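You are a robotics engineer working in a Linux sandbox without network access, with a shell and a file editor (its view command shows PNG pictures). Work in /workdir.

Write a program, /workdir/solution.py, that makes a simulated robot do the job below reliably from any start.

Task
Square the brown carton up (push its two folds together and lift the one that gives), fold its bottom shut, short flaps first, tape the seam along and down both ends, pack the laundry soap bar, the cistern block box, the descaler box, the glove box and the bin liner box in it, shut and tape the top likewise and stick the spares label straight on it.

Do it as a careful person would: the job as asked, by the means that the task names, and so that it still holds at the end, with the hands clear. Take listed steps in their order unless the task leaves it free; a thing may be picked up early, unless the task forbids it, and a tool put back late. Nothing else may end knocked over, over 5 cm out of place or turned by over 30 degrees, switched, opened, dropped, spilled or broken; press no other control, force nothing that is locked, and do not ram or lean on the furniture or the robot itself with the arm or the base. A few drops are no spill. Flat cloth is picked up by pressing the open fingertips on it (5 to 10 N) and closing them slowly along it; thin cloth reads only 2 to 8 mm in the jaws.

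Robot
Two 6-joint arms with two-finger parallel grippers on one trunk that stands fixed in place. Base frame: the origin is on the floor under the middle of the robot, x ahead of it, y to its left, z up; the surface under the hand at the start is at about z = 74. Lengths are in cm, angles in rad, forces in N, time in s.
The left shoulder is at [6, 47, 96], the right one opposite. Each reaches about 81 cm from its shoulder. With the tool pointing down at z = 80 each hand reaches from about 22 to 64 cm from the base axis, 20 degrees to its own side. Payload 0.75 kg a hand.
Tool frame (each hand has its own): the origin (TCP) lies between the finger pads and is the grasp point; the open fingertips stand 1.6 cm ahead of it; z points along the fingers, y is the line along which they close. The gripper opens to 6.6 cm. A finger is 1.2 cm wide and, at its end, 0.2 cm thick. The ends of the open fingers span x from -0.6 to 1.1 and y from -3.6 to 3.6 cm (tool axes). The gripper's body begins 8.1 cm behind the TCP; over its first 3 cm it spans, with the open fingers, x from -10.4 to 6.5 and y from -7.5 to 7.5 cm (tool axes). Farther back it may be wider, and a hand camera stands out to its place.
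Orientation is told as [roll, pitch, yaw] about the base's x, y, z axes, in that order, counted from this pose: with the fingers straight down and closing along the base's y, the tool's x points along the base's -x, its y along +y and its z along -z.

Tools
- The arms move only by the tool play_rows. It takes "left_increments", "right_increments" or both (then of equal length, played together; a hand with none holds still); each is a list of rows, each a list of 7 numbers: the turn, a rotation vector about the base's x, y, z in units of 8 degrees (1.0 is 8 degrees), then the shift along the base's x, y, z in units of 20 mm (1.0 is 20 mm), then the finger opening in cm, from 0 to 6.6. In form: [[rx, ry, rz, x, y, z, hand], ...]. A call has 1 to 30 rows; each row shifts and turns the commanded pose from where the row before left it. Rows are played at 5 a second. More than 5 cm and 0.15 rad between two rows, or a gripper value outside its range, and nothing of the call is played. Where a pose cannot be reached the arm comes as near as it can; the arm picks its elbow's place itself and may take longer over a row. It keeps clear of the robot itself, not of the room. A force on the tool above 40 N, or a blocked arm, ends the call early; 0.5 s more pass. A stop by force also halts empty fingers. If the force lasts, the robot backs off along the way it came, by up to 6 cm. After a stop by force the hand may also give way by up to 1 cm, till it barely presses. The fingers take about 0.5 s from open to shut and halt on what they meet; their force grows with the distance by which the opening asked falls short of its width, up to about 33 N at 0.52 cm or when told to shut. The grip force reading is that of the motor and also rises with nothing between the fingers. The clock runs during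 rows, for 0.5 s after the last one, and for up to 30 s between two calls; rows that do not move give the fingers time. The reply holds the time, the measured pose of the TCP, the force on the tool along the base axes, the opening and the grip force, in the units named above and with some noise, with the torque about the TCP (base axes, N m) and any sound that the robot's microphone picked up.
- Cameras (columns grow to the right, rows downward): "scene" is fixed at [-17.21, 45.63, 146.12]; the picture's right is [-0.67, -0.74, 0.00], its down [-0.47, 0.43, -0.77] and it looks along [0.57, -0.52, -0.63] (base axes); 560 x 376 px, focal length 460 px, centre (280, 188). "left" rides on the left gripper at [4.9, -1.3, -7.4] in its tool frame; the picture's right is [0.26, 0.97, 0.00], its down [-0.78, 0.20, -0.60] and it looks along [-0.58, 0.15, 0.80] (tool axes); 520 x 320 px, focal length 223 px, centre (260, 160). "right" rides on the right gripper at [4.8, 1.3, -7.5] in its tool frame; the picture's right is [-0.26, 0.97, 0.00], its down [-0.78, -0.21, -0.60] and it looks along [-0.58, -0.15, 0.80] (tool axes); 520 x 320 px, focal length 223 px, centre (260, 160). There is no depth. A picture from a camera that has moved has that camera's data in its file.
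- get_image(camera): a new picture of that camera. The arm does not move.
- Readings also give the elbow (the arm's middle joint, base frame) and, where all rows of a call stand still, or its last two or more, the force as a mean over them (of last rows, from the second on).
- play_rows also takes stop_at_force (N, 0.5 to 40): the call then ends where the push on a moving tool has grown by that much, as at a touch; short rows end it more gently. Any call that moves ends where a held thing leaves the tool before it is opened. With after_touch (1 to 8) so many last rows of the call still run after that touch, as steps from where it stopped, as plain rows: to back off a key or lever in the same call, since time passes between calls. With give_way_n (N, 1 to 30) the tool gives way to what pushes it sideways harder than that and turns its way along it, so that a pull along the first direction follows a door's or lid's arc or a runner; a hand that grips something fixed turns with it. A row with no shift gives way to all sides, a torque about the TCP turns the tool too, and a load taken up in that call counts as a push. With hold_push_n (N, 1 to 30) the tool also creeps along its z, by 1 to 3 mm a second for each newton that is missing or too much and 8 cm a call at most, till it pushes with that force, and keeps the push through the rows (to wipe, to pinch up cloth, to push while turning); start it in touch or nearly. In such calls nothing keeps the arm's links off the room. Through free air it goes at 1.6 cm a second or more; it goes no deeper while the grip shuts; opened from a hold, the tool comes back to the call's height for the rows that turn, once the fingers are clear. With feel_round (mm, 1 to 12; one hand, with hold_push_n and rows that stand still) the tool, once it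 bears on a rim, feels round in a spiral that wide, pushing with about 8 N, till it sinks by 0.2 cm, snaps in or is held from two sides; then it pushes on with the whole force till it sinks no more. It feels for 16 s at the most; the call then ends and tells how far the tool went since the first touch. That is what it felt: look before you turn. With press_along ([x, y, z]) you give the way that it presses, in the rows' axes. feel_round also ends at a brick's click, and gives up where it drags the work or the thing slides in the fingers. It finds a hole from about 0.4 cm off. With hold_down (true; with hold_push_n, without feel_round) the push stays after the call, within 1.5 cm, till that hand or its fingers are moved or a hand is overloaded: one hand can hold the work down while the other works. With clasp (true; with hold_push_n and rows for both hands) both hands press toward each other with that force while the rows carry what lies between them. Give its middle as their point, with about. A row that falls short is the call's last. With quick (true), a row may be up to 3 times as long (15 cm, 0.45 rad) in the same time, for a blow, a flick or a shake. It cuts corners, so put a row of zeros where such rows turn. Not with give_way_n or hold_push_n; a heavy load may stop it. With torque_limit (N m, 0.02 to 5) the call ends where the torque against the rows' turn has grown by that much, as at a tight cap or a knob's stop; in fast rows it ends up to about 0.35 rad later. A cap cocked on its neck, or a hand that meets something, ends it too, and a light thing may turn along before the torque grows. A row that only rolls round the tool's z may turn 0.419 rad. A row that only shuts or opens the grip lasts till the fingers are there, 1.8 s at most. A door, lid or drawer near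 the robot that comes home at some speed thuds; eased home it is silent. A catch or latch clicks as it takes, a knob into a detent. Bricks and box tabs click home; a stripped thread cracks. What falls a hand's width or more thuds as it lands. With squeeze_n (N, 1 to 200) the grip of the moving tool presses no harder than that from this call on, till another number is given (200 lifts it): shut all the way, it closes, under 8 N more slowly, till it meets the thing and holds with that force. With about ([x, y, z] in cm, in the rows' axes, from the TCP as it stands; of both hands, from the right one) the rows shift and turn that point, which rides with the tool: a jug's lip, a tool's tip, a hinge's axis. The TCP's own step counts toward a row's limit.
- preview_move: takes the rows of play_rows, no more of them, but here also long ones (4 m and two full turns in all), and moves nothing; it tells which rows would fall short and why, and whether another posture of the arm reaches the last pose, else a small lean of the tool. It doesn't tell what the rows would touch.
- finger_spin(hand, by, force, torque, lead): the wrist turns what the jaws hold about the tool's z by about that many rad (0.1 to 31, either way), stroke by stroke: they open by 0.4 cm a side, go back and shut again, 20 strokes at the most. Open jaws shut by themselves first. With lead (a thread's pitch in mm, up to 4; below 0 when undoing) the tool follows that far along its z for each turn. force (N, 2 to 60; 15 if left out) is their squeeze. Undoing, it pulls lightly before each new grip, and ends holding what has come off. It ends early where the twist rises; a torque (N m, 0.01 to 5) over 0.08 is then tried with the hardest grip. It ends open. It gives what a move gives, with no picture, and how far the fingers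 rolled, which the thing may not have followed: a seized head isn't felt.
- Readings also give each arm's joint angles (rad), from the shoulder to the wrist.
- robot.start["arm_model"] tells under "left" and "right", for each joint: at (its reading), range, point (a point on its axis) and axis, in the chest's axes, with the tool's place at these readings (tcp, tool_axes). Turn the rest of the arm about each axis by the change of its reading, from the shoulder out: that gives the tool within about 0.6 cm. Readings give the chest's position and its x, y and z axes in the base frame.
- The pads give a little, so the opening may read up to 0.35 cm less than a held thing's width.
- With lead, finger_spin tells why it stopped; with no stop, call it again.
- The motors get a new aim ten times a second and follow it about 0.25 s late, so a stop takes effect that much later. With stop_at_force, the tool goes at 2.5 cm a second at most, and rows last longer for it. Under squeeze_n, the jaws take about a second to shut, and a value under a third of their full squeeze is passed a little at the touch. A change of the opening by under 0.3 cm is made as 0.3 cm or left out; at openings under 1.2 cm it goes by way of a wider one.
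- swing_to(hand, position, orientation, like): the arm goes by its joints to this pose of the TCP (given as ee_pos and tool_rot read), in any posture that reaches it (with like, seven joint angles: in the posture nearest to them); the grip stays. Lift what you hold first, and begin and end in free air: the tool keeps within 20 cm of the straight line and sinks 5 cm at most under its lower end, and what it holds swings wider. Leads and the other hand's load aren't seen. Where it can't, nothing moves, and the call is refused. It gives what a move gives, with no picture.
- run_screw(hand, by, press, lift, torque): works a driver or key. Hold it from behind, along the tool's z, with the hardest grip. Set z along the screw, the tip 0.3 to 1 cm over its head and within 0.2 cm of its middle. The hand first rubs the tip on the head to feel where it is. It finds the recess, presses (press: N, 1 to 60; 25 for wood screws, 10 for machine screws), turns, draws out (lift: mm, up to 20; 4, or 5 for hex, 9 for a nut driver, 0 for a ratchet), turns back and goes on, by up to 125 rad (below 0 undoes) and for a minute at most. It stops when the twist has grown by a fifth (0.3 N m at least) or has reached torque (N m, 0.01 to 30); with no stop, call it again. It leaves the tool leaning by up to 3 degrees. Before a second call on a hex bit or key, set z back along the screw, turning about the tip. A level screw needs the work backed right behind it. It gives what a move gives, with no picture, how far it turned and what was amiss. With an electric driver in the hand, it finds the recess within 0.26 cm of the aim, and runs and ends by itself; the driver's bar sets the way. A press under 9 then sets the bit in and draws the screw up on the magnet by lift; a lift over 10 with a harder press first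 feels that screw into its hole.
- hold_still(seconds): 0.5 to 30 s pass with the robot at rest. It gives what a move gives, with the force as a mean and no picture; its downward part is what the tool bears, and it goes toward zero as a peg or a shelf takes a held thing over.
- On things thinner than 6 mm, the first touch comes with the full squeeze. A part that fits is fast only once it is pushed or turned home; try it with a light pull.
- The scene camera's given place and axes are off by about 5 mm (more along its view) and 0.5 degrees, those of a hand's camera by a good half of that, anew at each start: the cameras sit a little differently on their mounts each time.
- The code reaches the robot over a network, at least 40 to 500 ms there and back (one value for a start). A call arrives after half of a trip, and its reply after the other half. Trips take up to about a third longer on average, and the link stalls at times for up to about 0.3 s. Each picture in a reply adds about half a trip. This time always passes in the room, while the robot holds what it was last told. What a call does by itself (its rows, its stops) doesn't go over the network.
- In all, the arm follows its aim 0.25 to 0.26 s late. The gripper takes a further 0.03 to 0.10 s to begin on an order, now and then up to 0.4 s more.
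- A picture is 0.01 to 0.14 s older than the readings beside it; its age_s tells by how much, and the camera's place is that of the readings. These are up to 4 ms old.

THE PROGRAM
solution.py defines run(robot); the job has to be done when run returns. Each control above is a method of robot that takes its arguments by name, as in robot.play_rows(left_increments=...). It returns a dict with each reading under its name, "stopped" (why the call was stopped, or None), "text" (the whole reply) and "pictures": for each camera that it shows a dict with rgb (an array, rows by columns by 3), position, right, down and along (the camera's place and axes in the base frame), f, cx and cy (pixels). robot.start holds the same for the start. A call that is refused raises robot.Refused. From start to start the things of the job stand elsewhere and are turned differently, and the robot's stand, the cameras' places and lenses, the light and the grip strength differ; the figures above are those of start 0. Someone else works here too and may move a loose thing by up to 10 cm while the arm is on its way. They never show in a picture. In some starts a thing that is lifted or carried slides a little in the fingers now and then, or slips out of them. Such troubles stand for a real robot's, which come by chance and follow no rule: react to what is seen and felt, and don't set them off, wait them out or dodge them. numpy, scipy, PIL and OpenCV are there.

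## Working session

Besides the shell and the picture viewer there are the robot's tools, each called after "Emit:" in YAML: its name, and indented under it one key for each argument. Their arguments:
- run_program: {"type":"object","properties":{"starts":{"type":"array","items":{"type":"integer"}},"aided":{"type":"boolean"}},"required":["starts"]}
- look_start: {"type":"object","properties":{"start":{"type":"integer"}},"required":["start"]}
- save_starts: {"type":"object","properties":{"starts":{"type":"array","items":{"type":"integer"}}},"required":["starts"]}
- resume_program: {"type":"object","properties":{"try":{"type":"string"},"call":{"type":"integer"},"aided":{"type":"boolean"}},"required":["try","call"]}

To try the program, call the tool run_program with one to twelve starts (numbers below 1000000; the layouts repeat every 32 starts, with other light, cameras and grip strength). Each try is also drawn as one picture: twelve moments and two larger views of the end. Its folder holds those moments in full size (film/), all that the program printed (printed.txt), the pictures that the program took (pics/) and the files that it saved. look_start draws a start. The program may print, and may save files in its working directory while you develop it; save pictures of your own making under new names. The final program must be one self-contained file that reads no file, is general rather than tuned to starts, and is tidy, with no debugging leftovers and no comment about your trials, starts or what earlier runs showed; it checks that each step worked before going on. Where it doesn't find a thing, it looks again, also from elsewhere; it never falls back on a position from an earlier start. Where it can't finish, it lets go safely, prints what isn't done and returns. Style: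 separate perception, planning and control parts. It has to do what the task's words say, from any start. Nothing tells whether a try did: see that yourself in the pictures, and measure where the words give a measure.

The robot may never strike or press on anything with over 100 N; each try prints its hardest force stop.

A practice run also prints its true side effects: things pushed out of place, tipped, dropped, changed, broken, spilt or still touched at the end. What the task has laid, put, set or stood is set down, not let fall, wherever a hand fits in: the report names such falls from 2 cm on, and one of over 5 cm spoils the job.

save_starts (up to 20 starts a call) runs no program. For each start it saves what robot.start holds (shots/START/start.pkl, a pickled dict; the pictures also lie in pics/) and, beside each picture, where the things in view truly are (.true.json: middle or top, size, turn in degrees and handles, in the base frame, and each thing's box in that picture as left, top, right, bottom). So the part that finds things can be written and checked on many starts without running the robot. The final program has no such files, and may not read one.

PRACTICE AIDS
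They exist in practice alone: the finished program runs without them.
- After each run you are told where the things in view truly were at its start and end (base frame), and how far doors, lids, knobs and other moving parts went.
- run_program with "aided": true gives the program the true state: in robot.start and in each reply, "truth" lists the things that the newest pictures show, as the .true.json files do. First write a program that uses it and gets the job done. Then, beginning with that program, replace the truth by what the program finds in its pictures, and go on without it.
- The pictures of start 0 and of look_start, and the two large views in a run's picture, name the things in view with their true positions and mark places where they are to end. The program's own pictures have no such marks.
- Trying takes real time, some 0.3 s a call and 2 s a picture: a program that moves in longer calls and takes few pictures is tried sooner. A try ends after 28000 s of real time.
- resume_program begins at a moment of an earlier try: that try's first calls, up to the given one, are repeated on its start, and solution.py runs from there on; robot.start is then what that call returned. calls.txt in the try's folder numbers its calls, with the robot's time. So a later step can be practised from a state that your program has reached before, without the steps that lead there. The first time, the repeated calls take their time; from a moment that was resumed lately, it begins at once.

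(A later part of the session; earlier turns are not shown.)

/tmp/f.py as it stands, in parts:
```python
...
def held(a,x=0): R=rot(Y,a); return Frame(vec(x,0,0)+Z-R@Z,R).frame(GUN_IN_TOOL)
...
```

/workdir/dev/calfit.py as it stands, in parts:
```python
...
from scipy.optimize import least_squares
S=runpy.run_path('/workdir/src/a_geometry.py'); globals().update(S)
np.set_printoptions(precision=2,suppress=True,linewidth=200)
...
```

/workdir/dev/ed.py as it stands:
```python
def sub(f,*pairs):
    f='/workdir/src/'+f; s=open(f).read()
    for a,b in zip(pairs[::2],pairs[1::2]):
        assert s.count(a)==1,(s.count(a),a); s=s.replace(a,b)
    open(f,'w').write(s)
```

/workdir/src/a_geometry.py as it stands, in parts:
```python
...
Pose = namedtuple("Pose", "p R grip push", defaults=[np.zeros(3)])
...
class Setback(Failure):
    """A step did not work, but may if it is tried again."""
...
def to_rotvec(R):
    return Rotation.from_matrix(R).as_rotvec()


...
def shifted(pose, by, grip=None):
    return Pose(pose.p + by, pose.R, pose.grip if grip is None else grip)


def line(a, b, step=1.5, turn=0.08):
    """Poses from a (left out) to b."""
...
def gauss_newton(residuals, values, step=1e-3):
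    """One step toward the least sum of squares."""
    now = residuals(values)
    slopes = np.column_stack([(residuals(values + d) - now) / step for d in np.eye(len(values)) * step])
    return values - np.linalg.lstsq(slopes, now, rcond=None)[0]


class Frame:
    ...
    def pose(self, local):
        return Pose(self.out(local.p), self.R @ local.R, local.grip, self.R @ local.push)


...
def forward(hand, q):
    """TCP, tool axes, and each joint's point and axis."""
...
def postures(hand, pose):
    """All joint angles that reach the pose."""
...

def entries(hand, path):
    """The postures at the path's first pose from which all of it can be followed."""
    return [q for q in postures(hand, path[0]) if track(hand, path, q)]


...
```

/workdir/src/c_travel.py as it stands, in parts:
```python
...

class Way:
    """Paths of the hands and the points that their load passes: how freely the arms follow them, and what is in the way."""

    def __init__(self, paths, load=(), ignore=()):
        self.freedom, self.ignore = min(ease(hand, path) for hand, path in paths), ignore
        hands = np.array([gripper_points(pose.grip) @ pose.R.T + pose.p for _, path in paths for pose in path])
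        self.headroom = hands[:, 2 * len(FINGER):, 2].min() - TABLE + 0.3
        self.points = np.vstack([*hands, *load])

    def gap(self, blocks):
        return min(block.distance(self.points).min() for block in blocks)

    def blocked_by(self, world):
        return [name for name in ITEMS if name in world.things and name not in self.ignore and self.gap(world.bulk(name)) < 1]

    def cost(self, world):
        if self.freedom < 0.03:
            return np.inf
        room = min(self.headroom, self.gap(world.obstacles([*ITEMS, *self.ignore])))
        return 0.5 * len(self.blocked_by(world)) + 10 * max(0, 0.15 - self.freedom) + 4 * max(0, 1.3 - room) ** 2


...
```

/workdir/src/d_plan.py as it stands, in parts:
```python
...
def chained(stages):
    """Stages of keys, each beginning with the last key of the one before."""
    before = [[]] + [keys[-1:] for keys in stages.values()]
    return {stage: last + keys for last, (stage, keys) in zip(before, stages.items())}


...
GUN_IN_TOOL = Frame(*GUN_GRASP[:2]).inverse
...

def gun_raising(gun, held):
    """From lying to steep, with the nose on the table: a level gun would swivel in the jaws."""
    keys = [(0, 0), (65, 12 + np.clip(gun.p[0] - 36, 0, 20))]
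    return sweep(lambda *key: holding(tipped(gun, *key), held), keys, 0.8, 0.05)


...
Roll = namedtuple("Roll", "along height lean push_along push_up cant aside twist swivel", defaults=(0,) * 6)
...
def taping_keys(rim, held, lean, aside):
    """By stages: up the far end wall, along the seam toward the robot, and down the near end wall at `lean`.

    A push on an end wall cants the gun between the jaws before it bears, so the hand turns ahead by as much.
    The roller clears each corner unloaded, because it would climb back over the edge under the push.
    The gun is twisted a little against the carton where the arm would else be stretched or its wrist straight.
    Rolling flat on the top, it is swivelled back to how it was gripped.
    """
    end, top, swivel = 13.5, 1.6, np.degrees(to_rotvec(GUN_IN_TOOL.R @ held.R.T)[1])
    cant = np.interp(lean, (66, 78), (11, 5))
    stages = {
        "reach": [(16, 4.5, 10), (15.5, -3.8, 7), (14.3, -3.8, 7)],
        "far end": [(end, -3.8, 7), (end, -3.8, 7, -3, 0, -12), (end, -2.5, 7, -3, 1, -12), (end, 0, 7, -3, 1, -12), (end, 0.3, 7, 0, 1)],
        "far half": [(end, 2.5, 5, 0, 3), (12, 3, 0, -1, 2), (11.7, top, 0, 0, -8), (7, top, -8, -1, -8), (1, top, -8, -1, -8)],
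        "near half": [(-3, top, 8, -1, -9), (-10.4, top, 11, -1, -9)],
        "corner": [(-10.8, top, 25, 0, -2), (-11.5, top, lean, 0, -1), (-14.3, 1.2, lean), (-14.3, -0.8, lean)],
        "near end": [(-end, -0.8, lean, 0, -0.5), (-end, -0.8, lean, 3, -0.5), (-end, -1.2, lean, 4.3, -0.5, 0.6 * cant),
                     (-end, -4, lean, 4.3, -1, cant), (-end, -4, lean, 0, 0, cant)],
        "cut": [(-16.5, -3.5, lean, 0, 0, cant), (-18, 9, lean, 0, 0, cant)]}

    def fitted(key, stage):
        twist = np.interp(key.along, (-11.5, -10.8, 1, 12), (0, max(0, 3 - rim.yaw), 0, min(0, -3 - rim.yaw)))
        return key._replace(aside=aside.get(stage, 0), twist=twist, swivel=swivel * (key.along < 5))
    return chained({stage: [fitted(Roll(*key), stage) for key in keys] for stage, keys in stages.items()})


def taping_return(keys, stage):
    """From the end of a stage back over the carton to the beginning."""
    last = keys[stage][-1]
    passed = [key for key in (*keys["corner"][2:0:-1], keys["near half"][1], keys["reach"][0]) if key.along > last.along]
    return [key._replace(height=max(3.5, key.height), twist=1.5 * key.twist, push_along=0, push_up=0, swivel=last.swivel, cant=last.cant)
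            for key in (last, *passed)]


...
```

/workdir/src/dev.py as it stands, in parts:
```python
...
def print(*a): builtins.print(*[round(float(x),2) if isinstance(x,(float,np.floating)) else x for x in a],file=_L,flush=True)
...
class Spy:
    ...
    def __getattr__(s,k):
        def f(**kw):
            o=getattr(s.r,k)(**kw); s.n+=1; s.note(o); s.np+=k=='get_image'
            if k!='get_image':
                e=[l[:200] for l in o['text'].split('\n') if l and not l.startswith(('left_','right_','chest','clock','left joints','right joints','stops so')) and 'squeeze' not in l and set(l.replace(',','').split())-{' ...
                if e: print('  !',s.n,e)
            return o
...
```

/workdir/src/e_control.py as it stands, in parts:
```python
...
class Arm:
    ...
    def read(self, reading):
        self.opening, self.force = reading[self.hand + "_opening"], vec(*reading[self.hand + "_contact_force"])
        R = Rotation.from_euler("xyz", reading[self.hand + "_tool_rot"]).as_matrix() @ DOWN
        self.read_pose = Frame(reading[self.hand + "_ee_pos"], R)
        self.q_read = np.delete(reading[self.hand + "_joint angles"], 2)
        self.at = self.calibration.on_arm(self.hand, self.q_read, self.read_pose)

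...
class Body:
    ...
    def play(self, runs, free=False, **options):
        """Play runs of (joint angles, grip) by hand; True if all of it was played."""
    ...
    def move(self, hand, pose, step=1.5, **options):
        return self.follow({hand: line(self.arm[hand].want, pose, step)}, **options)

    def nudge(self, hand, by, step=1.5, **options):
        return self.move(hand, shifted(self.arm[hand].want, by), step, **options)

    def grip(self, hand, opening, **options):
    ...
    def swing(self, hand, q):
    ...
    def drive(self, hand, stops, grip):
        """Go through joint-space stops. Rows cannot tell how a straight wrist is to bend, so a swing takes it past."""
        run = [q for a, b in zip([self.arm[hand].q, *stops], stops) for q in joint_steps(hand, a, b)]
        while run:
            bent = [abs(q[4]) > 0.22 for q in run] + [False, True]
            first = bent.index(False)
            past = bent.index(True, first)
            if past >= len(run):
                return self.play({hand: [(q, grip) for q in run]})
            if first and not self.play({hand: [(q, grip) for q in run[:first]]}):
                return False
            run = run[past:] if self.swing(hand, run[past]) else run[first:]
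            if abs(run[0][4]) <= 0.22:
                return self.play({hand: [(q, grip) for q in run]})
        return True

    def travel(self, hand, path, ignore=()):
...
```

View /workdir/v/a.png

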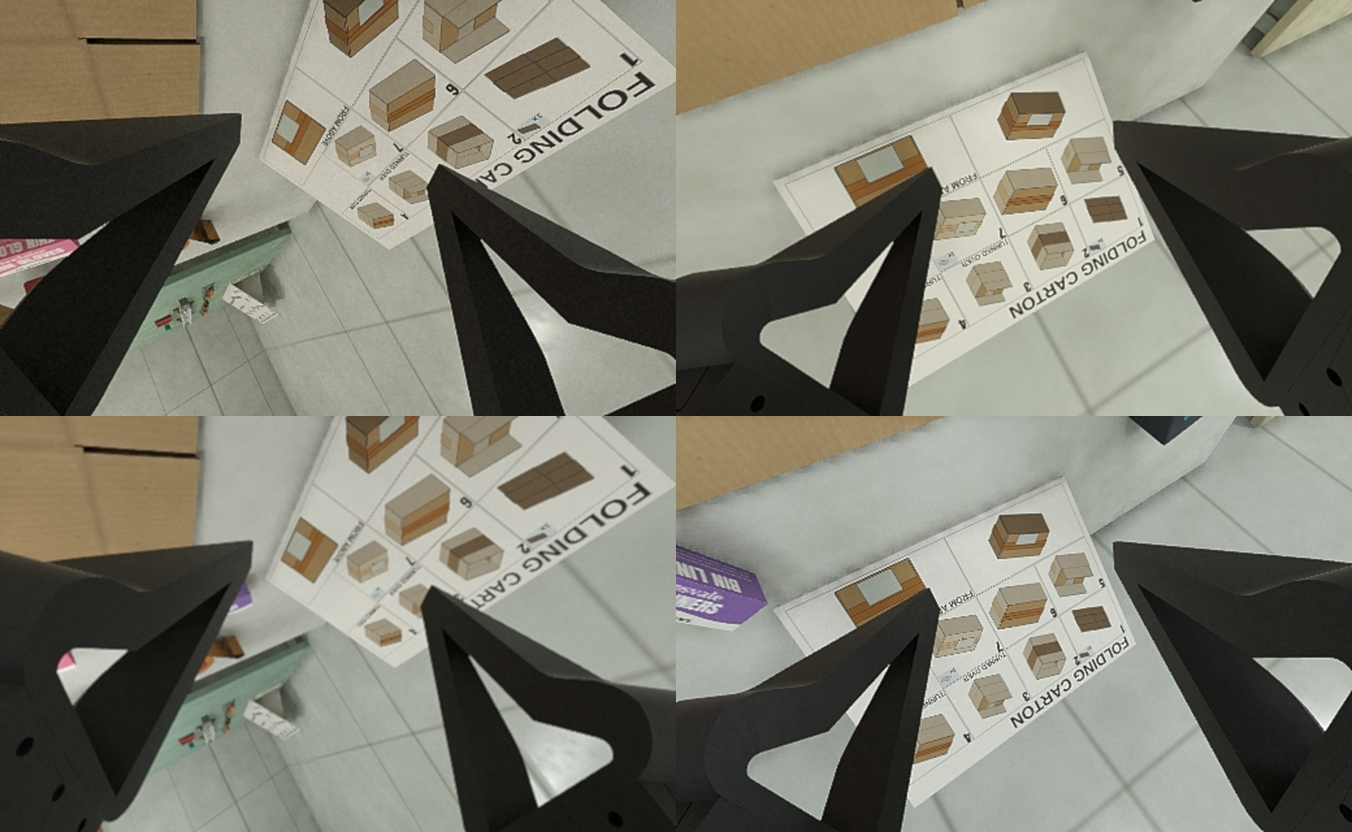

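```bash
cd /workdir && export OMP_NUM_THREADS=1 && PYTHONPATH=dev python3 - <<'E'
from ed import sub
s=open('src/d_plan.py').read()
a=s.index('    end, top, swivel = 13.5'); b=s.index('def taping_return')
s=s[:a]+'''    end, top, swivel = 13.5, 1.6, np.degrees(to_rotvec(GUN_IN_TOOL.R @ held.R.T)[1])
    cant, low = (np.interp(lean, (66, 78), values) for values in ((11, 5), (-4.2, -4.8)))
    stages = {
        "reach": [(16, 4.5, 10), (15.5, -4, 7), (14.5, -4, 7)],
        "far end": [(end, -4, 7), (end, -4, 7, -3, 0, -12, -0.2), (end, -2.5, 7, -3, 1, -12, -0.4),
                    (end, -0.4, 7, -3, 1, -12, -0.5), (end, -0.2, 7, 0, 1, 0, -0.5)],
        "far half": [(end, 2.5, 7, 0, 3), (11, 3, 4, -1, 2), (10.7, top, 3, -1, -8), (6, top, -8, -1, -8), (1, top, -8, -1, -8)],
        "near half": [(-3, top, 8, -1, -9), (-10.4, top, 11, -1, -9)],
        "corner": [(-10.8, top, 25, 0, -2), (-11.5, top, lean, 0, -1), (-14.3, 1.2, lean), (-14.3, -0.8, lean)],
        "near end": [(-end, -0.8, lean, 0, -0.5), (-end, -0.8, lean, 3, -0.5, 0, 0.5),
                     (-end, -1.2, lean, 4.3, -0.5, 0.6 * cant, 0.8), (-end, low, lean, 4.3, -1, cant, 1),
                     (-end, low + 0.3, lean, 0, 0, cant, 0.5)],
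        "cut": [(-16.5, -3.5, lean, 0, 0, cant), (-18, 9, lean, 0, 0, cant)]}

    def fitted(key, stage):
        twist = np.interp(key.along, (-11.5, -10.8, 1, 12), (0, max(0, 3 - rim.yaw), 0, min(0, -3 - rim.yaw)))
        return key._replace(aside=key.aside + aside.get(stage, 0), twist=twist, swivel=swivel * (key.along < 5))
    return chained({stage: [fitted(Roll(*key), stage) for key in keys] for stage, keys in stages.items()})


'''+s[b:]
open('src/d_plan.py','w').write(s)
sub('d_plan.py','def gun_raising(gun, held):','def gun_raising(gun, held, pitch=65):','(65, 12 + np.clip','(pitch, 12 + np.clip')
sub('a_geometry.py','def entries(hand, path):','''def loose_track(hand, points, q):
    """Joint angles that take the TCP through some points. The tool turns where the wrist would else come straight or to an end."""
    joints = []
    for p in points:
        near = [n for n in postures(hand, Pose(p, forward(hand, q)[1], 0))
                if np.abs(n - q).max() < 0.3 and abs(n[4]) > min(0.25, abs(q[4]))]
        stiff = gauss_newton(lambda arm: forward(hand, np.r_[arm, q[3:]])[0] - p, q[:3])
        q = near[0] if near else np.r_[np.clip(stiff, q[:3] - 0.15, q[:3] + 0.15), q[3:]]
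        joints.append(q)
    return joints


def entries(hand, path):''')
sub('e_control.py','''    def nudge(self, hand, by, step=1.5, **options):
        return self.move(hand, shifted(self.arm[hand].want, by), step, **options)
''','''    def nudge(self, hand, by):
        arm = self.arm[hand]
        path = line(arm.want, shifted(arm.want, by))
        joints = loose_track(hand, [pose.p for pose in path], arm.q)
        self.play({hand: [(q, pose.grip, pose.push) for q, pose in zip(joints, path)]})
        if self.reply["stopped"]:
            raise Setback(f"a move ended early ({self.reply['stopped']})")
''',
'''            bent = [abs(q[4]) > 0.22 for q in run] + [False, True]
            first = bent.index(False)
            past = bent.index(True, first)
            if past >= len(run):
                return self.play({hand: [(q, grip) for q in run]})
            if first and not self.play({hand: [(q, grip) for q in run[:first]]}):
                return False
            run = run[past:] if self.swing(hand, run[past]) else run[first:]
            if abs(run[0][4]) <= 0.22:
                return self.play({hand: [(q, grip) for q in run]})
        return True
''','''            first, past = straight_stretch(run)
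            if first and not self.play({hand: [(q, grip) for q in run[:first]]}):
                return False
            if first == len(run):
                break
            landed = next((k for k in range(past, len(run))[:7:2] if self.swing(hand, run[k])), None)
            if landed is None or landed == len(run) - 1:
                return self.play({hand: [(q, grip) for q in run[landed or first:]]})
            run = run[landed:]
        return True
''')
sub('c_travel.py','class Way:','''def straight_stretch(run):
    """Where the wrist first comes nearly straight in a run of joint angles, and where it is past that."""
    bends = np.abs(np.array(run)[:, 4])
    first = next(iter(np.flatnonzero(bends < 0.22)), len(run))
    past = next((k for k in range(first, len(run)) if bends[k] > 0.22), len(run) - 1)
    return (first, past) if bends.min() < 0.12 or first < past < len(run) - 1 else (len(run), len(run))


class Way:''')
s=open('src/dev.py').read()
s=s.replace("            o=getattr(s.r,k)(**kw); s.n+=1;","            try: o=getattr(s.r,k)(**kw)\n            except s.Refused as e: print('  ! refused',s.n,k,str(e)[:150]); raise\n            s.n+=1;")
open('src/dev.py','w').write(s)
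E
grep -n "nudge(" src/*_*.py | cut -c1-120; grep -n "def shifted" -A3 src/a_geometry.py; sed -n '/^class Eyes/,$p' src/e_control.py; grep -n "def area_inside" -A14 src/b_things.py; grep -n "class View" -A42 src/b_perception.py
```

```text
src/e_control.py:145:    def nudge(self, hand, by):
src/e_control.py:161:            self.nudge(hand, -0.2 * Z)
src/f_job.py:74:        self.body.nudge(hand, 7 * Z)
src/f_job.py:203:        self.body.nudge("right", np.clip(104 - self.arm["right"].at.p[2], 2, 8) * Z)
src/f_job.py:287:        self.body.nudge("right", 6 * Z - 4 * Y)
src/f_job.py:302:        self.body.nudge("right", 8 * Z)
src/f_job.py:339:        self.body.nudge("right", 8 * Z)
src/f_job.py:387:                self.body.nudge("left", 7 * Z + 3 * Y)
src/f_job.py:434:        self.body.nudge("left", 6 * Z)
src/f_job.py:465:            self.body.nudge(hand, 5 * Z - 3 * arm.want.R[:, 2])
86:def shifted(pose, by, grip=None):
87-    return Pose(pose.p + by, pose.R, pose.grip if grip is None else grip)
88-
89-
class Eyes:
    """Takes the cameras to where they see a thing, and keeps the world up to date."""

    FINDERS = {FLAT: find_flat, GUN: find_gun, LABEL: find_label, **{name: partial(find_item, name) for name in ITEMS}}
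    SHIFTS = (0 * X, 4 * X + 2 * Z, 5 * Z - 3 * X)

    def __init__(self, body, world):
        self.body, self.world, self.white = body, world, {}

    def view(self, camera):
        view = self.body.picture(camera)
        return view.balance(self.white[camera]) if self.white else view

    def tour(self, hand, poses, most=None):
        """Views from those of the poses that the hand can reach."""
        views = []
        for pose in poses:
            if len(views) != most and self.body.can_reach(hand, pose):
                self.body.travel(hand, [pose])
                views.append(self.view(hand))
        return views

    def look_around(self, shift):
        views = []
        for hand in HANDS:
            self.body.rest(OTHER[hand])
            views += self.tour(hand, [shifted(pose, shift) for pose in survey_poses(hand)])
        self.body.rest("right")
        return views + [self.view("scene")]

    def survey(self):
        """Calibrate the arms and cameras on pictures from all around, and find everything in them."""
        views, missing = [], ["table"]
        for shift in self.SHIFTS:
            views += self.look_around(shift)
            try:
                calibration, spots = calibrate(views)
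            except Setback:
                continue
            self.body.adopt(calibration)
            views = [calibration.correct(view) for view in views]
            self.white = {name: table_colour([view for view in views if view.name == name]) for name in (*HANDS, "scene")}
            views = [view.balance(self.white[view.name]) for view in views]
            found = {LEAFLET: find_leaflet(spots), **{name: find(views) for name, find in self.FINDERS.items()}}
            missing = [name for name in found if found[name] is None]
            if not missing:
                self.world.things, self.world.table = {FEEDER: found[LABEL], **found}, find_table(views)
                return
        raise Failure(f"the {missing[0]} is not to be seen")

    def glance(self, name, hand):
        """Where a thing is, if the hand's camera sees it from here about where it was."""
        return find_near(SHAPES[name], self.world.things[name], [self.view(hand)])

    def look_for(self, name, hand, poses, most=None):
        found = self.FINDERS[name](self.tour(hand, poses, most) + [self.view("scene")])
        if found and self.world.on_table([found.p], -5):
            self.world.things[name] = found
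        return self.world.things[name] is found

    def find(self, name, hand):
        """Look down on a thing. If it is not where it was, search the hand's half of the table first."""
        for shift in self.SHIFTS + self.SHIFTS[:2]:
            place = self.world.things[name].p
            if not self.look_for(name, hand, overhead_poses(hand, place + shift), 2):
                self.look_for(name, hand, [shifted(pose, shift) for pose in survey_poses(hand)])
            elif np.linalg.norm(self.world.things[name].p - place) < 11:
                return self.world.things[name]
        raise Failure(f"the {name} is not to be seen")

    def find_flat(self):
        """Which way round the flat carton lies is hard to tell from a few views, so it is taken to be as before."""
        before = self.world.things[FLAT]
        self.body.rest("left")
        found = self.find(FLAT, "right")
        self.world.things[FLAT] = upright(*found.p, before.yaw + wrap(found.yaw - before.yaw, 180))
        return self.world.things[FLAT]

    def sees_packed(self, name):
        carton = self.world.things[CARTON]
        self.body.rest("left")
        views = self.tour("right", look_in_poses(carton.rim), 1)
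        return any(area_inside(carton, ITEMS[name].colour, view) > 10 for view in views)

    def watch(self, guess=None, *others, hands=HANDS):
        """Find the erected carton near where it is expected, or else standing in one of some other ways."""
        guess = self.world.things[CARTON] = guess or self.world.things[CARTON]
        views = []
        for shift in (0 * X, 6 * X - 4 * Z):
            for hand in hands[::-1]:
                views += self.tour(hand, [shifted(pose, shift) for pose in watch_poses(hand, guess.rim.p)], 2)
            views.append(self.view("scene"))
            if found := find_carton([guess, *others], [floor_ignored(view, self.world.near_edge) for view in views]):
                self.world.things[CARTON] = found
                return found
        raise Failure("the carton does not stand as it should")
112:def area_inside(carton, colour, view):
113-    """How many square cm of a colour a view shows in the open carton."""
114-    points = grid(carton, np.arange(-HALF_LENGTH, HALF_LENGTH, 0.5), np.arange(-HALF_WIDTH, HALF_WIDTH, 0.5)) - 1.5 * Z
115-    return np.count_nonzero(view.sample(view.evidence(colour), points) > 0.2) / 4
116-
117-
118-def find_flat(views):
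119-    """The flat carton's frame on the table. Its x points from the fold with the short wall on top to the other one."""
120-    outline = corners(FLAT_SIZE * (-0.5, -0.5, 0), FLAT_SIZE * (0.5, 0.5, 0.9))
121-    place = patch(views, CARD, 1, 25)
122-    views, guesses = from_above(views, place), [(*place[:2], yaw) for yaw in range(0, 180, 15)]
123-    fit = best_fit(lambda eye, x, y, yaw: {CARD: [upright(x, y, TABLE, yaw).out(outline)]}, views, guesses, (1, 1, 3), 2)
124-    x, y, yaw = fit.values
125-
126-    def slits(frame):
11:class View(Frame):
12-    """A picture, with its camera's place and axes (right, down, along)."""
13-
14-    def __init__(self, name, picture, q):
15-        axes = np.column_stack([picture["right"], picture["down"], picture["along"]])
16-        super().__init__(picture["position"], Rotation.from_matrix(axes).as_matrix())
17-        self.name, self.q, self.given = name, q, Frame(self.p, self.R)
18-        self.rgb, self.f = np.asarray(picture["rgb"], np.uint8), picture["f"]
19-        self.centre = vec(picture["cx"], picture["cy"]) - 0.5
20-        self.hsv, self.known = None, {}
21-
22-    def project(self, points):
23-        local = self.into(points)
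24-        return local[..., :2] / np.maximum(local[..., 2:], 0.1) * self.f + self.centre
25-
26-    def rays(self, pixels):
27-        flat = (np.asarray(pixels, float) - self.centre) / self.f
28-        return np.concatenate([flat, np.ones_like(flat[..., :1])], -1) @ self.R.T
29-
30-    def sample(self, image, points):
31-        """An image's values at a grid of points; zero outside the picture."""
32-        pixels = np.where(self.into(points)[..., 2:] > 2, self.project(points), -9).astype(np.float32)
33-        return cv2.remap(image, pixels, None, cv2.INTER_LINEAR)
34-
35-    def balance(self, white):
36-        self.hsv = cv2.cvtColor((cv2.GaussianBlur(self.rgb, (0, 0), 0.8) / white).astype(np.float32), cv2.COLOR_RGB2HSV)
37-        return self
38-
39-    def evidence(self, colour):
40-        """For each pixel: 1 if it has the colour, 0 if the black robot may hide it, else below 0."""
41-        if colour not in self.known:
42-            hue, saturation, light = cv2.split(self.hsv)
43-            has = (np.abs(wrap(hue - colour.hue)) <= colour.spread) & (saturation >= colour.saturation)
44-            dark = (light < 0.55) & (saturation * light < 0.12)
45-            has = cv2.morphologyEx(np.uint8(has & ~dark), cv2.MORPH_CLOSE, np.ones((7, 7)))
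46-            self.known[colour] = cv2.GaussianBlur(np.float32(np.where(has, 1, -AGAINST * ~dark)), (0, 0), 1.5)
47-        return self.known[colour]
48-
49-    def ahead(self, points):
50-        """The corners of that part of a convex solid which is ahead of the camera."""
51-        depth = self.into(points)[:, 2:] - 1.5
52-        front = depth[:, 0] > 0
53-        cuts = [points[front] + (p - points[front]) * depth[front] / (depth[front] - d)
```

```bash
cd /workdir && wc -l src/*.py && ls runs | tail -15 && ls dev keep
```

```text
   308 src/a_geometry.py
   199 src/b_perception.py
   312 src/b_things.py
   132 src/c_travel.py
   481 src/d_plan.py
   120 src/d_site.py
   129 src/dev.py
     6 src/devend.py
   329 src/e_control.py
     5 src/exp.py
   482 src/f_job.py
   221 src/lib0.py
    48 src/x0.py
  2772 total
131_start32
132_start32
133_start32
134_start32
134_start33
134_start36
134_start45
134_start46
134_start47
134_start48
134_start50
134_start52
134_start53
134_start54
134_start55
dev:
S.py
all
armfit.py
b
batest.py
calfit.py
calfit2.py
camerr.py
clear.py
ct.py
dry
ed.py
go
gt.py
it.py
l
lay.pkl
lens.py
mklay.py
mont.py
names.py
plantest.py
ptest.py
q.py
r
rect.py
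s
slips.py
tails.py
tk.py
tm.py
tp.py
v
z

keep:
122.py
src122
```

```bash
cd /workdir && cat src/f_job.py
```

```text
# ======================================================================
# The job
# ======================================================================

# Tape that is being stuck down is heard to rip off the roll, once in about 2.5 cm.
LEAST_RIPS = {"far end": 2, "far half": 3, "near half": 4, "corner": 0, "near end": 1}


class Job:
    """The steps of the job, each made of looking, planning, moving and checking."""

    def __init__(self, robot):
        self.world = World()
        self.body = Body(robot, self.world)
        self.eyes, self.arm = Eyes(self.body, self.world), self.body.arm
        self.reserved, self.places, self.gun_held = [], {}, GUN_IN_TOOL
        self.put_back = {}

    def steps(self):
        return [("look the table over", self.look_over),
                ("square the carton up", self.square_up),
                ("stand it on end", self.stand_up),
                *self.shutting("bottom", 140, 78),
                ("tip it over", self.tip_over),
                ("set it upright", self.set_upright),
                *((f"pack the {name}", partial(self.pack, name)) for name in ITEMS),
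                *self.shutting("top", 130, 66),
                ("stick the label on", self.stick_label),
                ("see that the label is straight", self.inspect),
                ("leave the tape gun as it lay", self.turn_gun_back)]

    def look_over(self):
        self.eyes.survey()
        self.places = carton_places(self.world)
        self.reserved = [gun_way(self.world.things[GUN]), work_way(*self.places.values())]
        self.places[GUN] = self.world.things[GUN]

    def approach(self, name, hand, reach, onward=lambda frame: []):
        """Put the open fingers round a thing, looking at it before and after the last stretch: it may be moved meanwhile.

        reach(frame) is that stretch, onward(frame) the path that is to follow.
        """
        for _ in range(5):
            self.body.travel(hand, reach(self.world.things[name]) + onward(self.world.things[name]))
            if found := self.eyes.glance(name, hand):
                self.world.things[name], path = found, reach(found)
                if self.body.follow({hand: path}, stop_at_force=16) and self.eyes.glance(name, hand):
                    return found
                self.body.move(hand, path[0])
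            self.eyes.find(name, hand)
        raise Failure(f"the fingers do not get round the {name}")

    def release(self, hand, opening):
        self.body.grip(hand, opening, squeeze_n=200)
        self.arm[hand].bear()
        self.put_back.pop(hand, None)

    # The small boxes

    def pick(self, name, grips):
        """Lift a small box by the easiest of some grips; gives that grip."""
        hand = ITEMS[name].hand
        arm = self.arm[hand]

        def grip_for(block):
            return plan_grip(self.world, name, block, grips)[0]
        item = self.approach(name, hand, lambda block: item_reach(block, *grip_for(block)))
        if np.abs(self.body.grip(hand, 0, squeeze_n=14) - item.size[1:]).min() > 0.5:
            raise Setback(f"the {name} is not between the fingers")
        arm.bear(arm.at.into(item.surface()))
        self.put_back[hand] = partial(self.set_down, name, item, grip_for(item))
        self.body.nudge(hand, 7 * Z)
        return grip_for(item)

    def set_down(self, name, spot, grip):
        hand, path = ITEMS[name].hand, [shifted(pose, 0.1 * Z, 0) for pose in item_reach(spot, *grip)]
        self.body.travel(hand, descent(path[-1], 7), [name])
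        self.body.move(hand, path[-1])
        self.release(hand, OPEN)
        self.world.things[name] = spot
        self.body.move(hand, path[0]._replace(grip=OPEN))

    def park(self, name, ways=(), depth=0):
        """Set a small box aside, off some ways and so that it can be gripped for packing."""
        hand = ITEMS[name].hand
        grip, way, _ = plan_grip(self.world, name, self.world.things[name], ANY_GRIP)
        for other in way.blocked_by(self.world) if depth < 1 else ():
            self.park(other, [way, *ways], depth + 1)
        self.body.rest(OTHER[hand])
        grip = self.pick(name, ANY_GRIP)
        self.set_down(name, plan_parking(self.world, name, grip, [*ways, *self.reserved]), grip)
        self.world.things[name] = self.eyes.glance(name, hand) or self.eyes.find(name, hand)

    def make_room(self, *ways):
        """Take the small boxes off some ways; True if any was on them."""
        blocking = [(name, way) for way in ways for name in way.blocked_by(self.world)]
        for name, way in blocking:
            if name in way.blocked_by(self.world):
                self.park(name, ways)
        return bool(blocking)

    def put_in(self, name):
        hand = ITEMS[name].hand
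        self.eyes.watch()
        self.shift_carton(self.places["packing"])
        paths = packing_paths(footing(self.world.things[CARTON]), name)
        self.body.rest(OTHER[hand])
        if plan_grip(self.world, name, self.eyes.find(name, hand), packing_grips(name))[2] > 0.4:
            self.park(name)
        self.pick(name, packing_grips(name))
        self.body.travel(hand, sum(paths.values(), []), [name])
        self.body.follow({hand: paths["in"] + paths["down"]})
        self.release(hand, paths["out"][0].grip)
        self.body.follow({hand: paths["out"]})

    def pack(self, name):
        if not self.eyes.sees_packed(name):
            self.put_in(name)
            if not self.eyes.sees_packed(name):
                raise Setback(f"the {name} is not in the carton")
        del self.world.things[name]

    # Erecting and moving the carton

    def slide_flat(self, goal):
        """One stroke of the fingertips on the flat carton."""
        paths = sliding_paths(self.world.things[FLAT], goal)
        for hand in reversed(paths):
            self.body.travel(hand, descent(paths[hand][0], 6) + paths[hand])
            self.body.move(hand, paths[hand][0], free=True)
            self.body.feel(hand, TABLE)
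        self.body.follow({hand: dragged(path, self.arm[hand].want.p[2]) for hand, path in paths.items()}, hold_push_n=8)
        self.body.follow({hand: descent(self.arm[hand].want, 6)[::-1] for hand in paths})

    def place_flat(self):
        """Make room to open the carton, sliding it if need be; gives the plan for opening it."""
        goal = None
        for _ in range(12):
            flat = self.eyes.find_flat()
            option, way, cost = plan_squaring(self.world, self.places["bottom"])
            if cost >= FEASIBLE and (goal is None or alike(flat, goal, 3, 5)):
                goal, slide, _ = plan_sliding(self.world, self.places["bottom"])
            if self.make_room(way if cost < FEASIBLE else slide, *self.reserved):
                continue
            if cost < FEASIBLE:
                return option
            self.slide_flat(goal)
        raise Failure("there is no room to open the carton")

    def square_up(self):
        bed, skew = self.place_flat()
        keys = squaring_keys(self.world.things[FLAT], bed, skew)
        for hand in HANDS[::-1]:
            self.body.travel(hand, sweep(partial(fold_pose, hand), sum(keys.values(), [])))
        self.work_folds(keys["reach"], free=True)
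        self.work_folds(keys["lower"])
        for hand in HANDS:
            self.body.feel_table(hand)
        self.work_folds(keys["ready"])
        self.prise(keys["meet"], keys["prise"])
        if self.work_folds(keys["bend"]) < fold_distance(keys["bend"][-1]):
            raise Setback("the carton has slipped from between the hands")
        self.body.wait(3)
        self.work_folds(keys["lay"])
        self.work_folds(keys["leave"])
        del self.world.things[FLAT]
        self.eyes.watch(lying_tube(bed))

    def work_folds(self, keys, **options):
        """Take both hands through some keys; gives the distance between their fingertips."""
        self.body.follow(sweep_both(fold_pose, keys, 0.8), **options)
        return np.linalg.norm(self.arm["left"].lowest_tip - self.arm["right"].lowest_tip)

    def prise(self, meet, lift):
        """Push the folds together and lift the right one. It gives only if both are pushed at the height of their creases."""
        before = self.work_folds(meet)
        for _ in range(4):
            if max(abs(arm.give[2]) for arm in self.arm.values()) < 0.1:
                break
            for arm in self.arm.values():
                arm.learn_height()
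            self.work_folds(meet[::-1])
            before = self.work_folds(meet)
        if not 0.35 < before - self.work_folds(lift) < 1.4:
            self.work_folds([key._replace(squeeze=min(key.squeeze, 3)) for key in (meet + lift)[::-1]])
            raise Setback("the carton does not open")

    def pinch(self, reach, onward, needed=True):
        self.body.travel("right", reach + onward)
        self.body.follow({"right": reach}, free=True)
        if not 0.1 < self.body.grip("right", 0) < 0.8 and needed:
            raise Setback("the carton's flap is not between the fingers")

    def carry(self, path, goal):
        """Pinch the carton by a long flap and take it along a path. If it slips out, it lands on the old side or the new one."""
        before, ready = self.world.things[CARTON], shifted(path[0], Z - 6 * path[0].R[:, 2], OPEN)
        self.pinch([ready] + line(ready, path[0]._replace(grip=OPEN)), path)
        with suppress(Setback):
            self.body.follow({"right": path})
        self.body.grip("right", 3)
        self.body.nudge("right", np.clip(104 - self.arm["right"].at.p[2], 2, 8) * Z)
        if self.eyes.watch(goal, before).R[2] @ goal.R[2] < 0.5:
            raise Setback("the carton has slipped out of the fingers")

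    def stand_up(self):
        tube, goal = self.world.things[CARTON], self.places["bottom"]
        self.carry(standing_way(footing(tube, -HALF_WIDTH * tube.across), goal), upturned(goal))

    def shift_carton(self, goal, slack=1.8):
        for _ in range(3):
            carton = self.world.things[CARTON]
            if alike(footing(carton), goal, slack, 2.2 * slack) or carton.flaps[2] > UPRIGHT:
                return
            self.carry(dragging(carton, goal), Carton((*goal.p[:2], carton.p[2]), goal.R, carton.skirt, carton.flaps, carton.shear))

    def tip_over(self):
        before = self.world.things[CARTON]
        rest = upright(41, before.p[1], TABLE, before.yaw)
        keys = tipping_keys(before.rim, rest)
        for hand in HANDS:
            self.body.travel(hand, sweep(partial(clasp_pose, hand), sum(keys.values(), [])))
        for stage in keys:
            self.body.follow(sweep_both(clasp_pose, keys[stage]), free=stage == "reach")
        if self.eyes.watch(on_end(rest), before).R[2, 2] > 0.5:
            raise Setback("the carton has slipped from between the hands")

    def set_upright(self):
        goal = self.places["packing"]
        self.carry(righting(footing(self.world.things[CARTON]), goal), on_bottom(goal))

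    # Shutting and taping

    def shutting(self, side, bend, lean):
        return [(f"fold the near {side} flap", partial(self.fold_short_flap, side, -1, bend)),
                (f"fold the far {side} flap", partial(self.fold_short_flap, side, 1, bend)),
                (f"fold and tape the long {side} flaps", partial(self.shut_and_tape, side, lean)),
                ("lay the tape gun down", self.return_gun)]

    def shut_and_tape(self, side, lean):
        self.shift_carton(self.places[side])
        self.shut_long_flaps()
        self.attempt(partial(self.tape_seam, lean), ["right"])
        self.body.rest("left")

    def fold_short_flap(self, side, end, bend):
        """A flap that has been bent before need not be pinched: the fingers push it on."""
        self.shift_carton(self.places[side], 1.8 if end < 0 else 4)
        carton, flap = self.world.things[CARTON], int(end > 0)
        paths = short_flap_paths(carton, end, bend)
        self.pinch(paths["reach"], paths["over"] + paths["back"], needed=not carton.flaps[flap])
        carton.flaps[flap] = UPRIGHT
        self.body.follow({"right": paths["over"]})
        self.body.wait(6)
        if carton.rim.into(self.arm["right"].lowest_tip)[2] > 0:
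            raise Setback("a short flap does not fold")
        self.body.follow({"right": paths["back"]})
        carton.flaps[flap] = 65
        self.eyes.watch()

    def shut_long_flaps(self):
        """Fold the left flap while the right hand keeps the short ones down, then the right; the left hand holds both."""
        def path(hand, *stages):
            return long_flap_path(self.world.things[CARTON], hand, *stages)
        carton = self.world.things[CARTON]
        wedging = wedge_paths(carton) if carton.flaps[2] < UPRIGHT else {}
        if wedging:
            self.body.travel("right", wedging["reach"] + wedging["in"])
            self.body.follow({"right": wedging["reach"]}, free=True)
        self.body.travel("left", path("left", "draw", "crease", "hold", "both", "aside"))
        if wedging:
            self.body.follow({"right": wedging["in"]})
        self.body.follow({"left": path("left", "draw")})
        if wedging:
            self.body.follow({"right": wedging["out"]})
        self.body.follow({"left": path("left", "crease")})
        self.body.wait(4)
        self.body.follow({"left": path("left", "hold")})
        self.world.things[CARTON].flaps[[0, 1, 3]] = 90
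        self.eyes.watch(hands=["right"])
        self.body.travel("right", path("right", "draw", "crease", "hold"))
        self.body.follow({"right": path("right", "draw", "crease")})
        self.body.wait(4)
        self.body.follow({"right": path("right", "hold")})
        self.body.follow({"left": path("left", "both")})
        self.body.nudge("right", 6 * Z - 4 * Y)
        self.world.things[CARTON].flaps[:] = 90
        self.eyes.watch(hands=["right"])

    def move_gun(self, path_of, squeeze=200):
        """Grip the gun and follow a path, which depends on where it lies; gives where it lay."""
        gun = self.approach(GUN, "right", lambda gun: advance(path_of(gun)[0]._replace(grip=5)), path_of)
        if abs(self.body.grip("right", 0, squeeze_n=squeeze) - 2.1) > 0.4:
            raise Setback("the tape gun is not between the fingers")
        self.body.follow({"right": path_of(gun)})
        return gun

    def leave_gun(self, lying):
        self.release("right", 5)
        self.world.things[GUN] = lying
        self.body.nudge("right", 8 * Z)

    def fetch_gun(self, home):
        gun = self.move_gun(lambda gun: plan_fetching(self.world, gun, home)[0], 12)
        arm, down = self.arm["right"], plan_fetching(self.world, gun, home)[1]
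        arm.bear(arm.at.into(arm.at.p + span((-6, -6, -27), (6, 6, -9)).surface()), GUN_WEIGHT)
        self.body.travel("right", down, [GUN])
        self.body.follow({"right": down})
        self.leave_gun(home)

    def settle_gun(self, turn_for):
        """See to it that the gun lies at its place, and turn it there by turn_for(gun)."""
        home = self.places[GUN]
        if not alike(self.eyes.find(GUN, "right"), home, 5, 45):
            self.fetch_gun(home)
            self.eyes.watch(hands=["right"])
            if not alike(self.eyes.find(GUN, "right"), home, 5, 45):
                raise Setback("the tape gun does not lie at its place")
        if turn_for(self.world.things[GUN]):
            gun = self.move_gun(lambda gun: gun_turning(gun, turn_for(gun)))
            self.leave_gun(gun_turned(gun, turn_for(gun)))

    def turn_gun_back(self):
        def turn_for(gun):
            angle = wrap(self.places[GUN].yaw - gun.yaw)
            return angle * (abs(angle) > 20)
        self.settle_gun(turn_for)
        self.body.rest("right")

    def take_gun(self):
        def raising(gun):
            if gun_turn(gun):
                raise Setback("the tape gun does not lie as it did")
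            return gun_raising(gun, GUN_IN_TOOL)
        self.settle_gun(gun_turn)
        gun, arm = self.move_gun(raising), self.arm["right"]
        arm.bear(GUN_IN_TOOL.out(GUN_BODY), GUN_WEIGHT)
        self.body.nudge("right", 8 * Z)
        self.gun_held, self.put_back["right"] = GUN_IN_TOOL, partial(self.lay_gun, gun, arm.q)
        self.body.drive("right", gun_swing(), 0)

    def check_gun(self):
        """See that the gun is still in the hand, and whether it has slid there."""
        arm = self.arm["right"]
        if abs(arm.opening - 2.2) > 0.5:
            raise Setback("the tape gun has slipped out of the fingers")
        views, steps = [self.eyes.view(camera) for camera in ("right", "scene")], (4, 0.5, 0.5, 3)[:3 + (arm.opening > 2.26)]
        self.gun_held = find_held(gun_shape, arm.at, GUN_IN_TOOL, views, 0.5, steps) or self.gun_held
        arm.bear(self.gun_held.out(GUN_BODY), GUN_WEIGHT, self.gun_held.out(ROLLER))

    def return_gun(self):
        if "right" in self.put_back:
            self.put_back["right"]()
        self.eyes.watch()

    def lay_gun(self, home, over_home):
        outside, taping = gun_swing()
        self.body.travel("right", [Pose(*forward("right", taping)[:2], 0)], [GUN])
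        self.body.drive("right", [taping, outside, over_home], 0)
        self.check_gun()
        down = gun_raising(home, self.gun_held)[::-1]
        self.body.move("right", shifted(down[0], 3 * Z), free=True)
        self.body.follow({"right": down})
        self.leave_gun(home)

    def tape_seam(self, lean):
        """A strip with a gap is laid anew, with the roller a little to one side where the gap was."""
        self.take_gun()
        self.check_gun()
        rim = self.world.things[CARTON].rim
        misses, step_aside = dict.fromkeys(LEAST_RIPS, 0), [long_flap_path(self.world.things[CARTON], "left", "aside")]

        def keys():
            return taping_keys(rim, self.gun_held, lean, {stage: (0, -0.9, 0.9)[n % 3] for stage, n in misses.items()})
        self.body.travel("right", taping_path(rim, GUN_IN_TOOL, sum(taping_keys(rim, GUN_IN_TOOL, lean, {}).values(), [])), [GUN])
        while max(misses.values()) < 5:
            self.check_gun()
            if not alike(self.gun_held, GUN_IN_TOOL, 3, 13):
                raise Setback("the tape gun has slid in the fingers")
            for stage, stroke in keys().items():
                if stage == "near half" and step_aside:
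                    self.body.follow({"left": step_aside.pop()})
                if self.roll(rim, stroke) < LEAST_RIPS.get(stage, -1):
                    break
            else:
                self.body.nudge("left", 7 * Z + 3 * Y)
                return
            self.roll(rim, taping_return(keys(), stage))
            misses[stage] += 1
        raise Failure("the tape does not stick")

    def roll(self, rim, keys):
        """Take the gun through some keys; gives the number of rips heard, or -1 if the tape snapped before its end.

        The holding hand takes up the roller's push on an end wall.
        """
        stroke, hold, along = taping_path(rim, self.gun_held, keys), self.arm["left"].want, rim.R[:, 0]
        paths, pushes = {"right": stroke}, [pose.push @ along for pose in stroke]
        if np.abs(pushes).max() > 2:
            paths["left"] = [hold._replace(push=hold.push - push * along - abs(push) * Z) for push in np.clip(pushes, -3, 3)]
        self.body.heard = ""
        self.body.follow(paths, free=abs(keys[-1].along) > 14)
        return -1 if "snap" in self.body.heard and keys[-1].height > -3 else self.body.heard.split("snap")[0].count("rip")

    # The label

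    def stick_label(self):
        rim, arm = self.world.things[CARTON].rim, self.arm["left"]
        goal = Frame(rim.out((0, 2.5, 0.3)), rim.R)
        self.body.rest("right")
        self.eyes.find(LABEL, "left")
        label = self.approach(LABEL, "left", lambda at: label_paths(at)["reach"], lambda at: label_paths(at)["peel"])
        self.body.grip("left", 0)
        self.body.follow({"left": label_paths(label)["peel"]})
        laying, rubbing = label_paths(goal), rubbing_paths(goal)
        arm.bear(span((-4, -5, 0), (4, 5, 12)).surface())
        self.body.travel("left", descent(laying["lay"][0], 4) + laying["lay"] + laying["leave"], [LABEL])
        self.body.move("left", laying["lay"][0])
        views = self.eyes.tour("right", overhead_poses("right", goal.out((2, -6, 5))), 2) + [self.eyes.view("scene")]
        seen = find_held(band_shape, arm.at, LABEL_IN_TOOL, views, 0.3)
        if not seen:
            raise Setback("the label is not in the fingers")
        if not alike(seen, LABEL_IN_TOOL, 1.5, 6):
            laying = {stage: regripped(path, LABEL_IN_TOOL, seen) for stage, path in laying.items()}
        arm.bear()
        del self.world.things[LABEL]
        self.body.travel("right", sum(rubbing.values(), []))
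        self.body.follow({"left": laying["lay"]})
        self.body.follow({"right": rubbing["tack"]})
        self.body.grip("left", 1.5)
        self.body.follow({"left": laying["leave"] + label_paths(goal)["hold"]})
        self.body.follow({"right": rubbing["rub"]})
        self.body.nudge("left", 6 * Z)

    def inspect(self):
        rim = self.eyes.watch().rim
        self.body.rest("left")
        views = self.eyes.tour("right", overhead_poses("right", rim.p), 2)
        self.body.rest("right")
        label = find_label(views + [self.eyes.view("scene")], WALL + 0.45, CARD)
        if not label or not alike(label, rim, HALF_WIDTH - LABEL_WIDTH / 2 + 1, 8):
            raise Failure("the label does not lie straight on the carton")

    # Setbacks

    def attempt(self, step, hands=HANDS):
        for _ in range(3):
            try:
                return step()
            except Setback as setback:
                print(f"Trying again: {setback}.")
                self.let_go(hands)
                if CARTON in self.world.things:
                    self.eyes.watch(hands=hands)
        step()

    def let_go(self, hands=HANDS):
        """Put down what the hands hold and take them clear."""
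        for hand in hands:
            arm = self.arm[hand]
            if hand in self.put_back and self.body.grip(hand, 0) > 1:
                self.put_back[hand]()
            self.release(hand, min(OPEN, arm.opening + 2))
            self.body.nudge(hand, 5 * Z - 3 * arm.want.R[:, 2])
        for hand in hands:
            self.body.rest(hand)


def run(robot):
    job = Job(robot)
    steps = job.steps()
    try:
        while steps:
            job.attempt(steps[0][1])
            steps.pop(0)
    except (Failure, robot.Refused) as failure:
        print(f"Given up: {failure}. Not done: {'; '.join(name for name, _ in steps)}.")
        with suppress(Failure, robot.Refused):
            job.let_go()
    else:
        print("The carton is packed, taped and labelled.")
```

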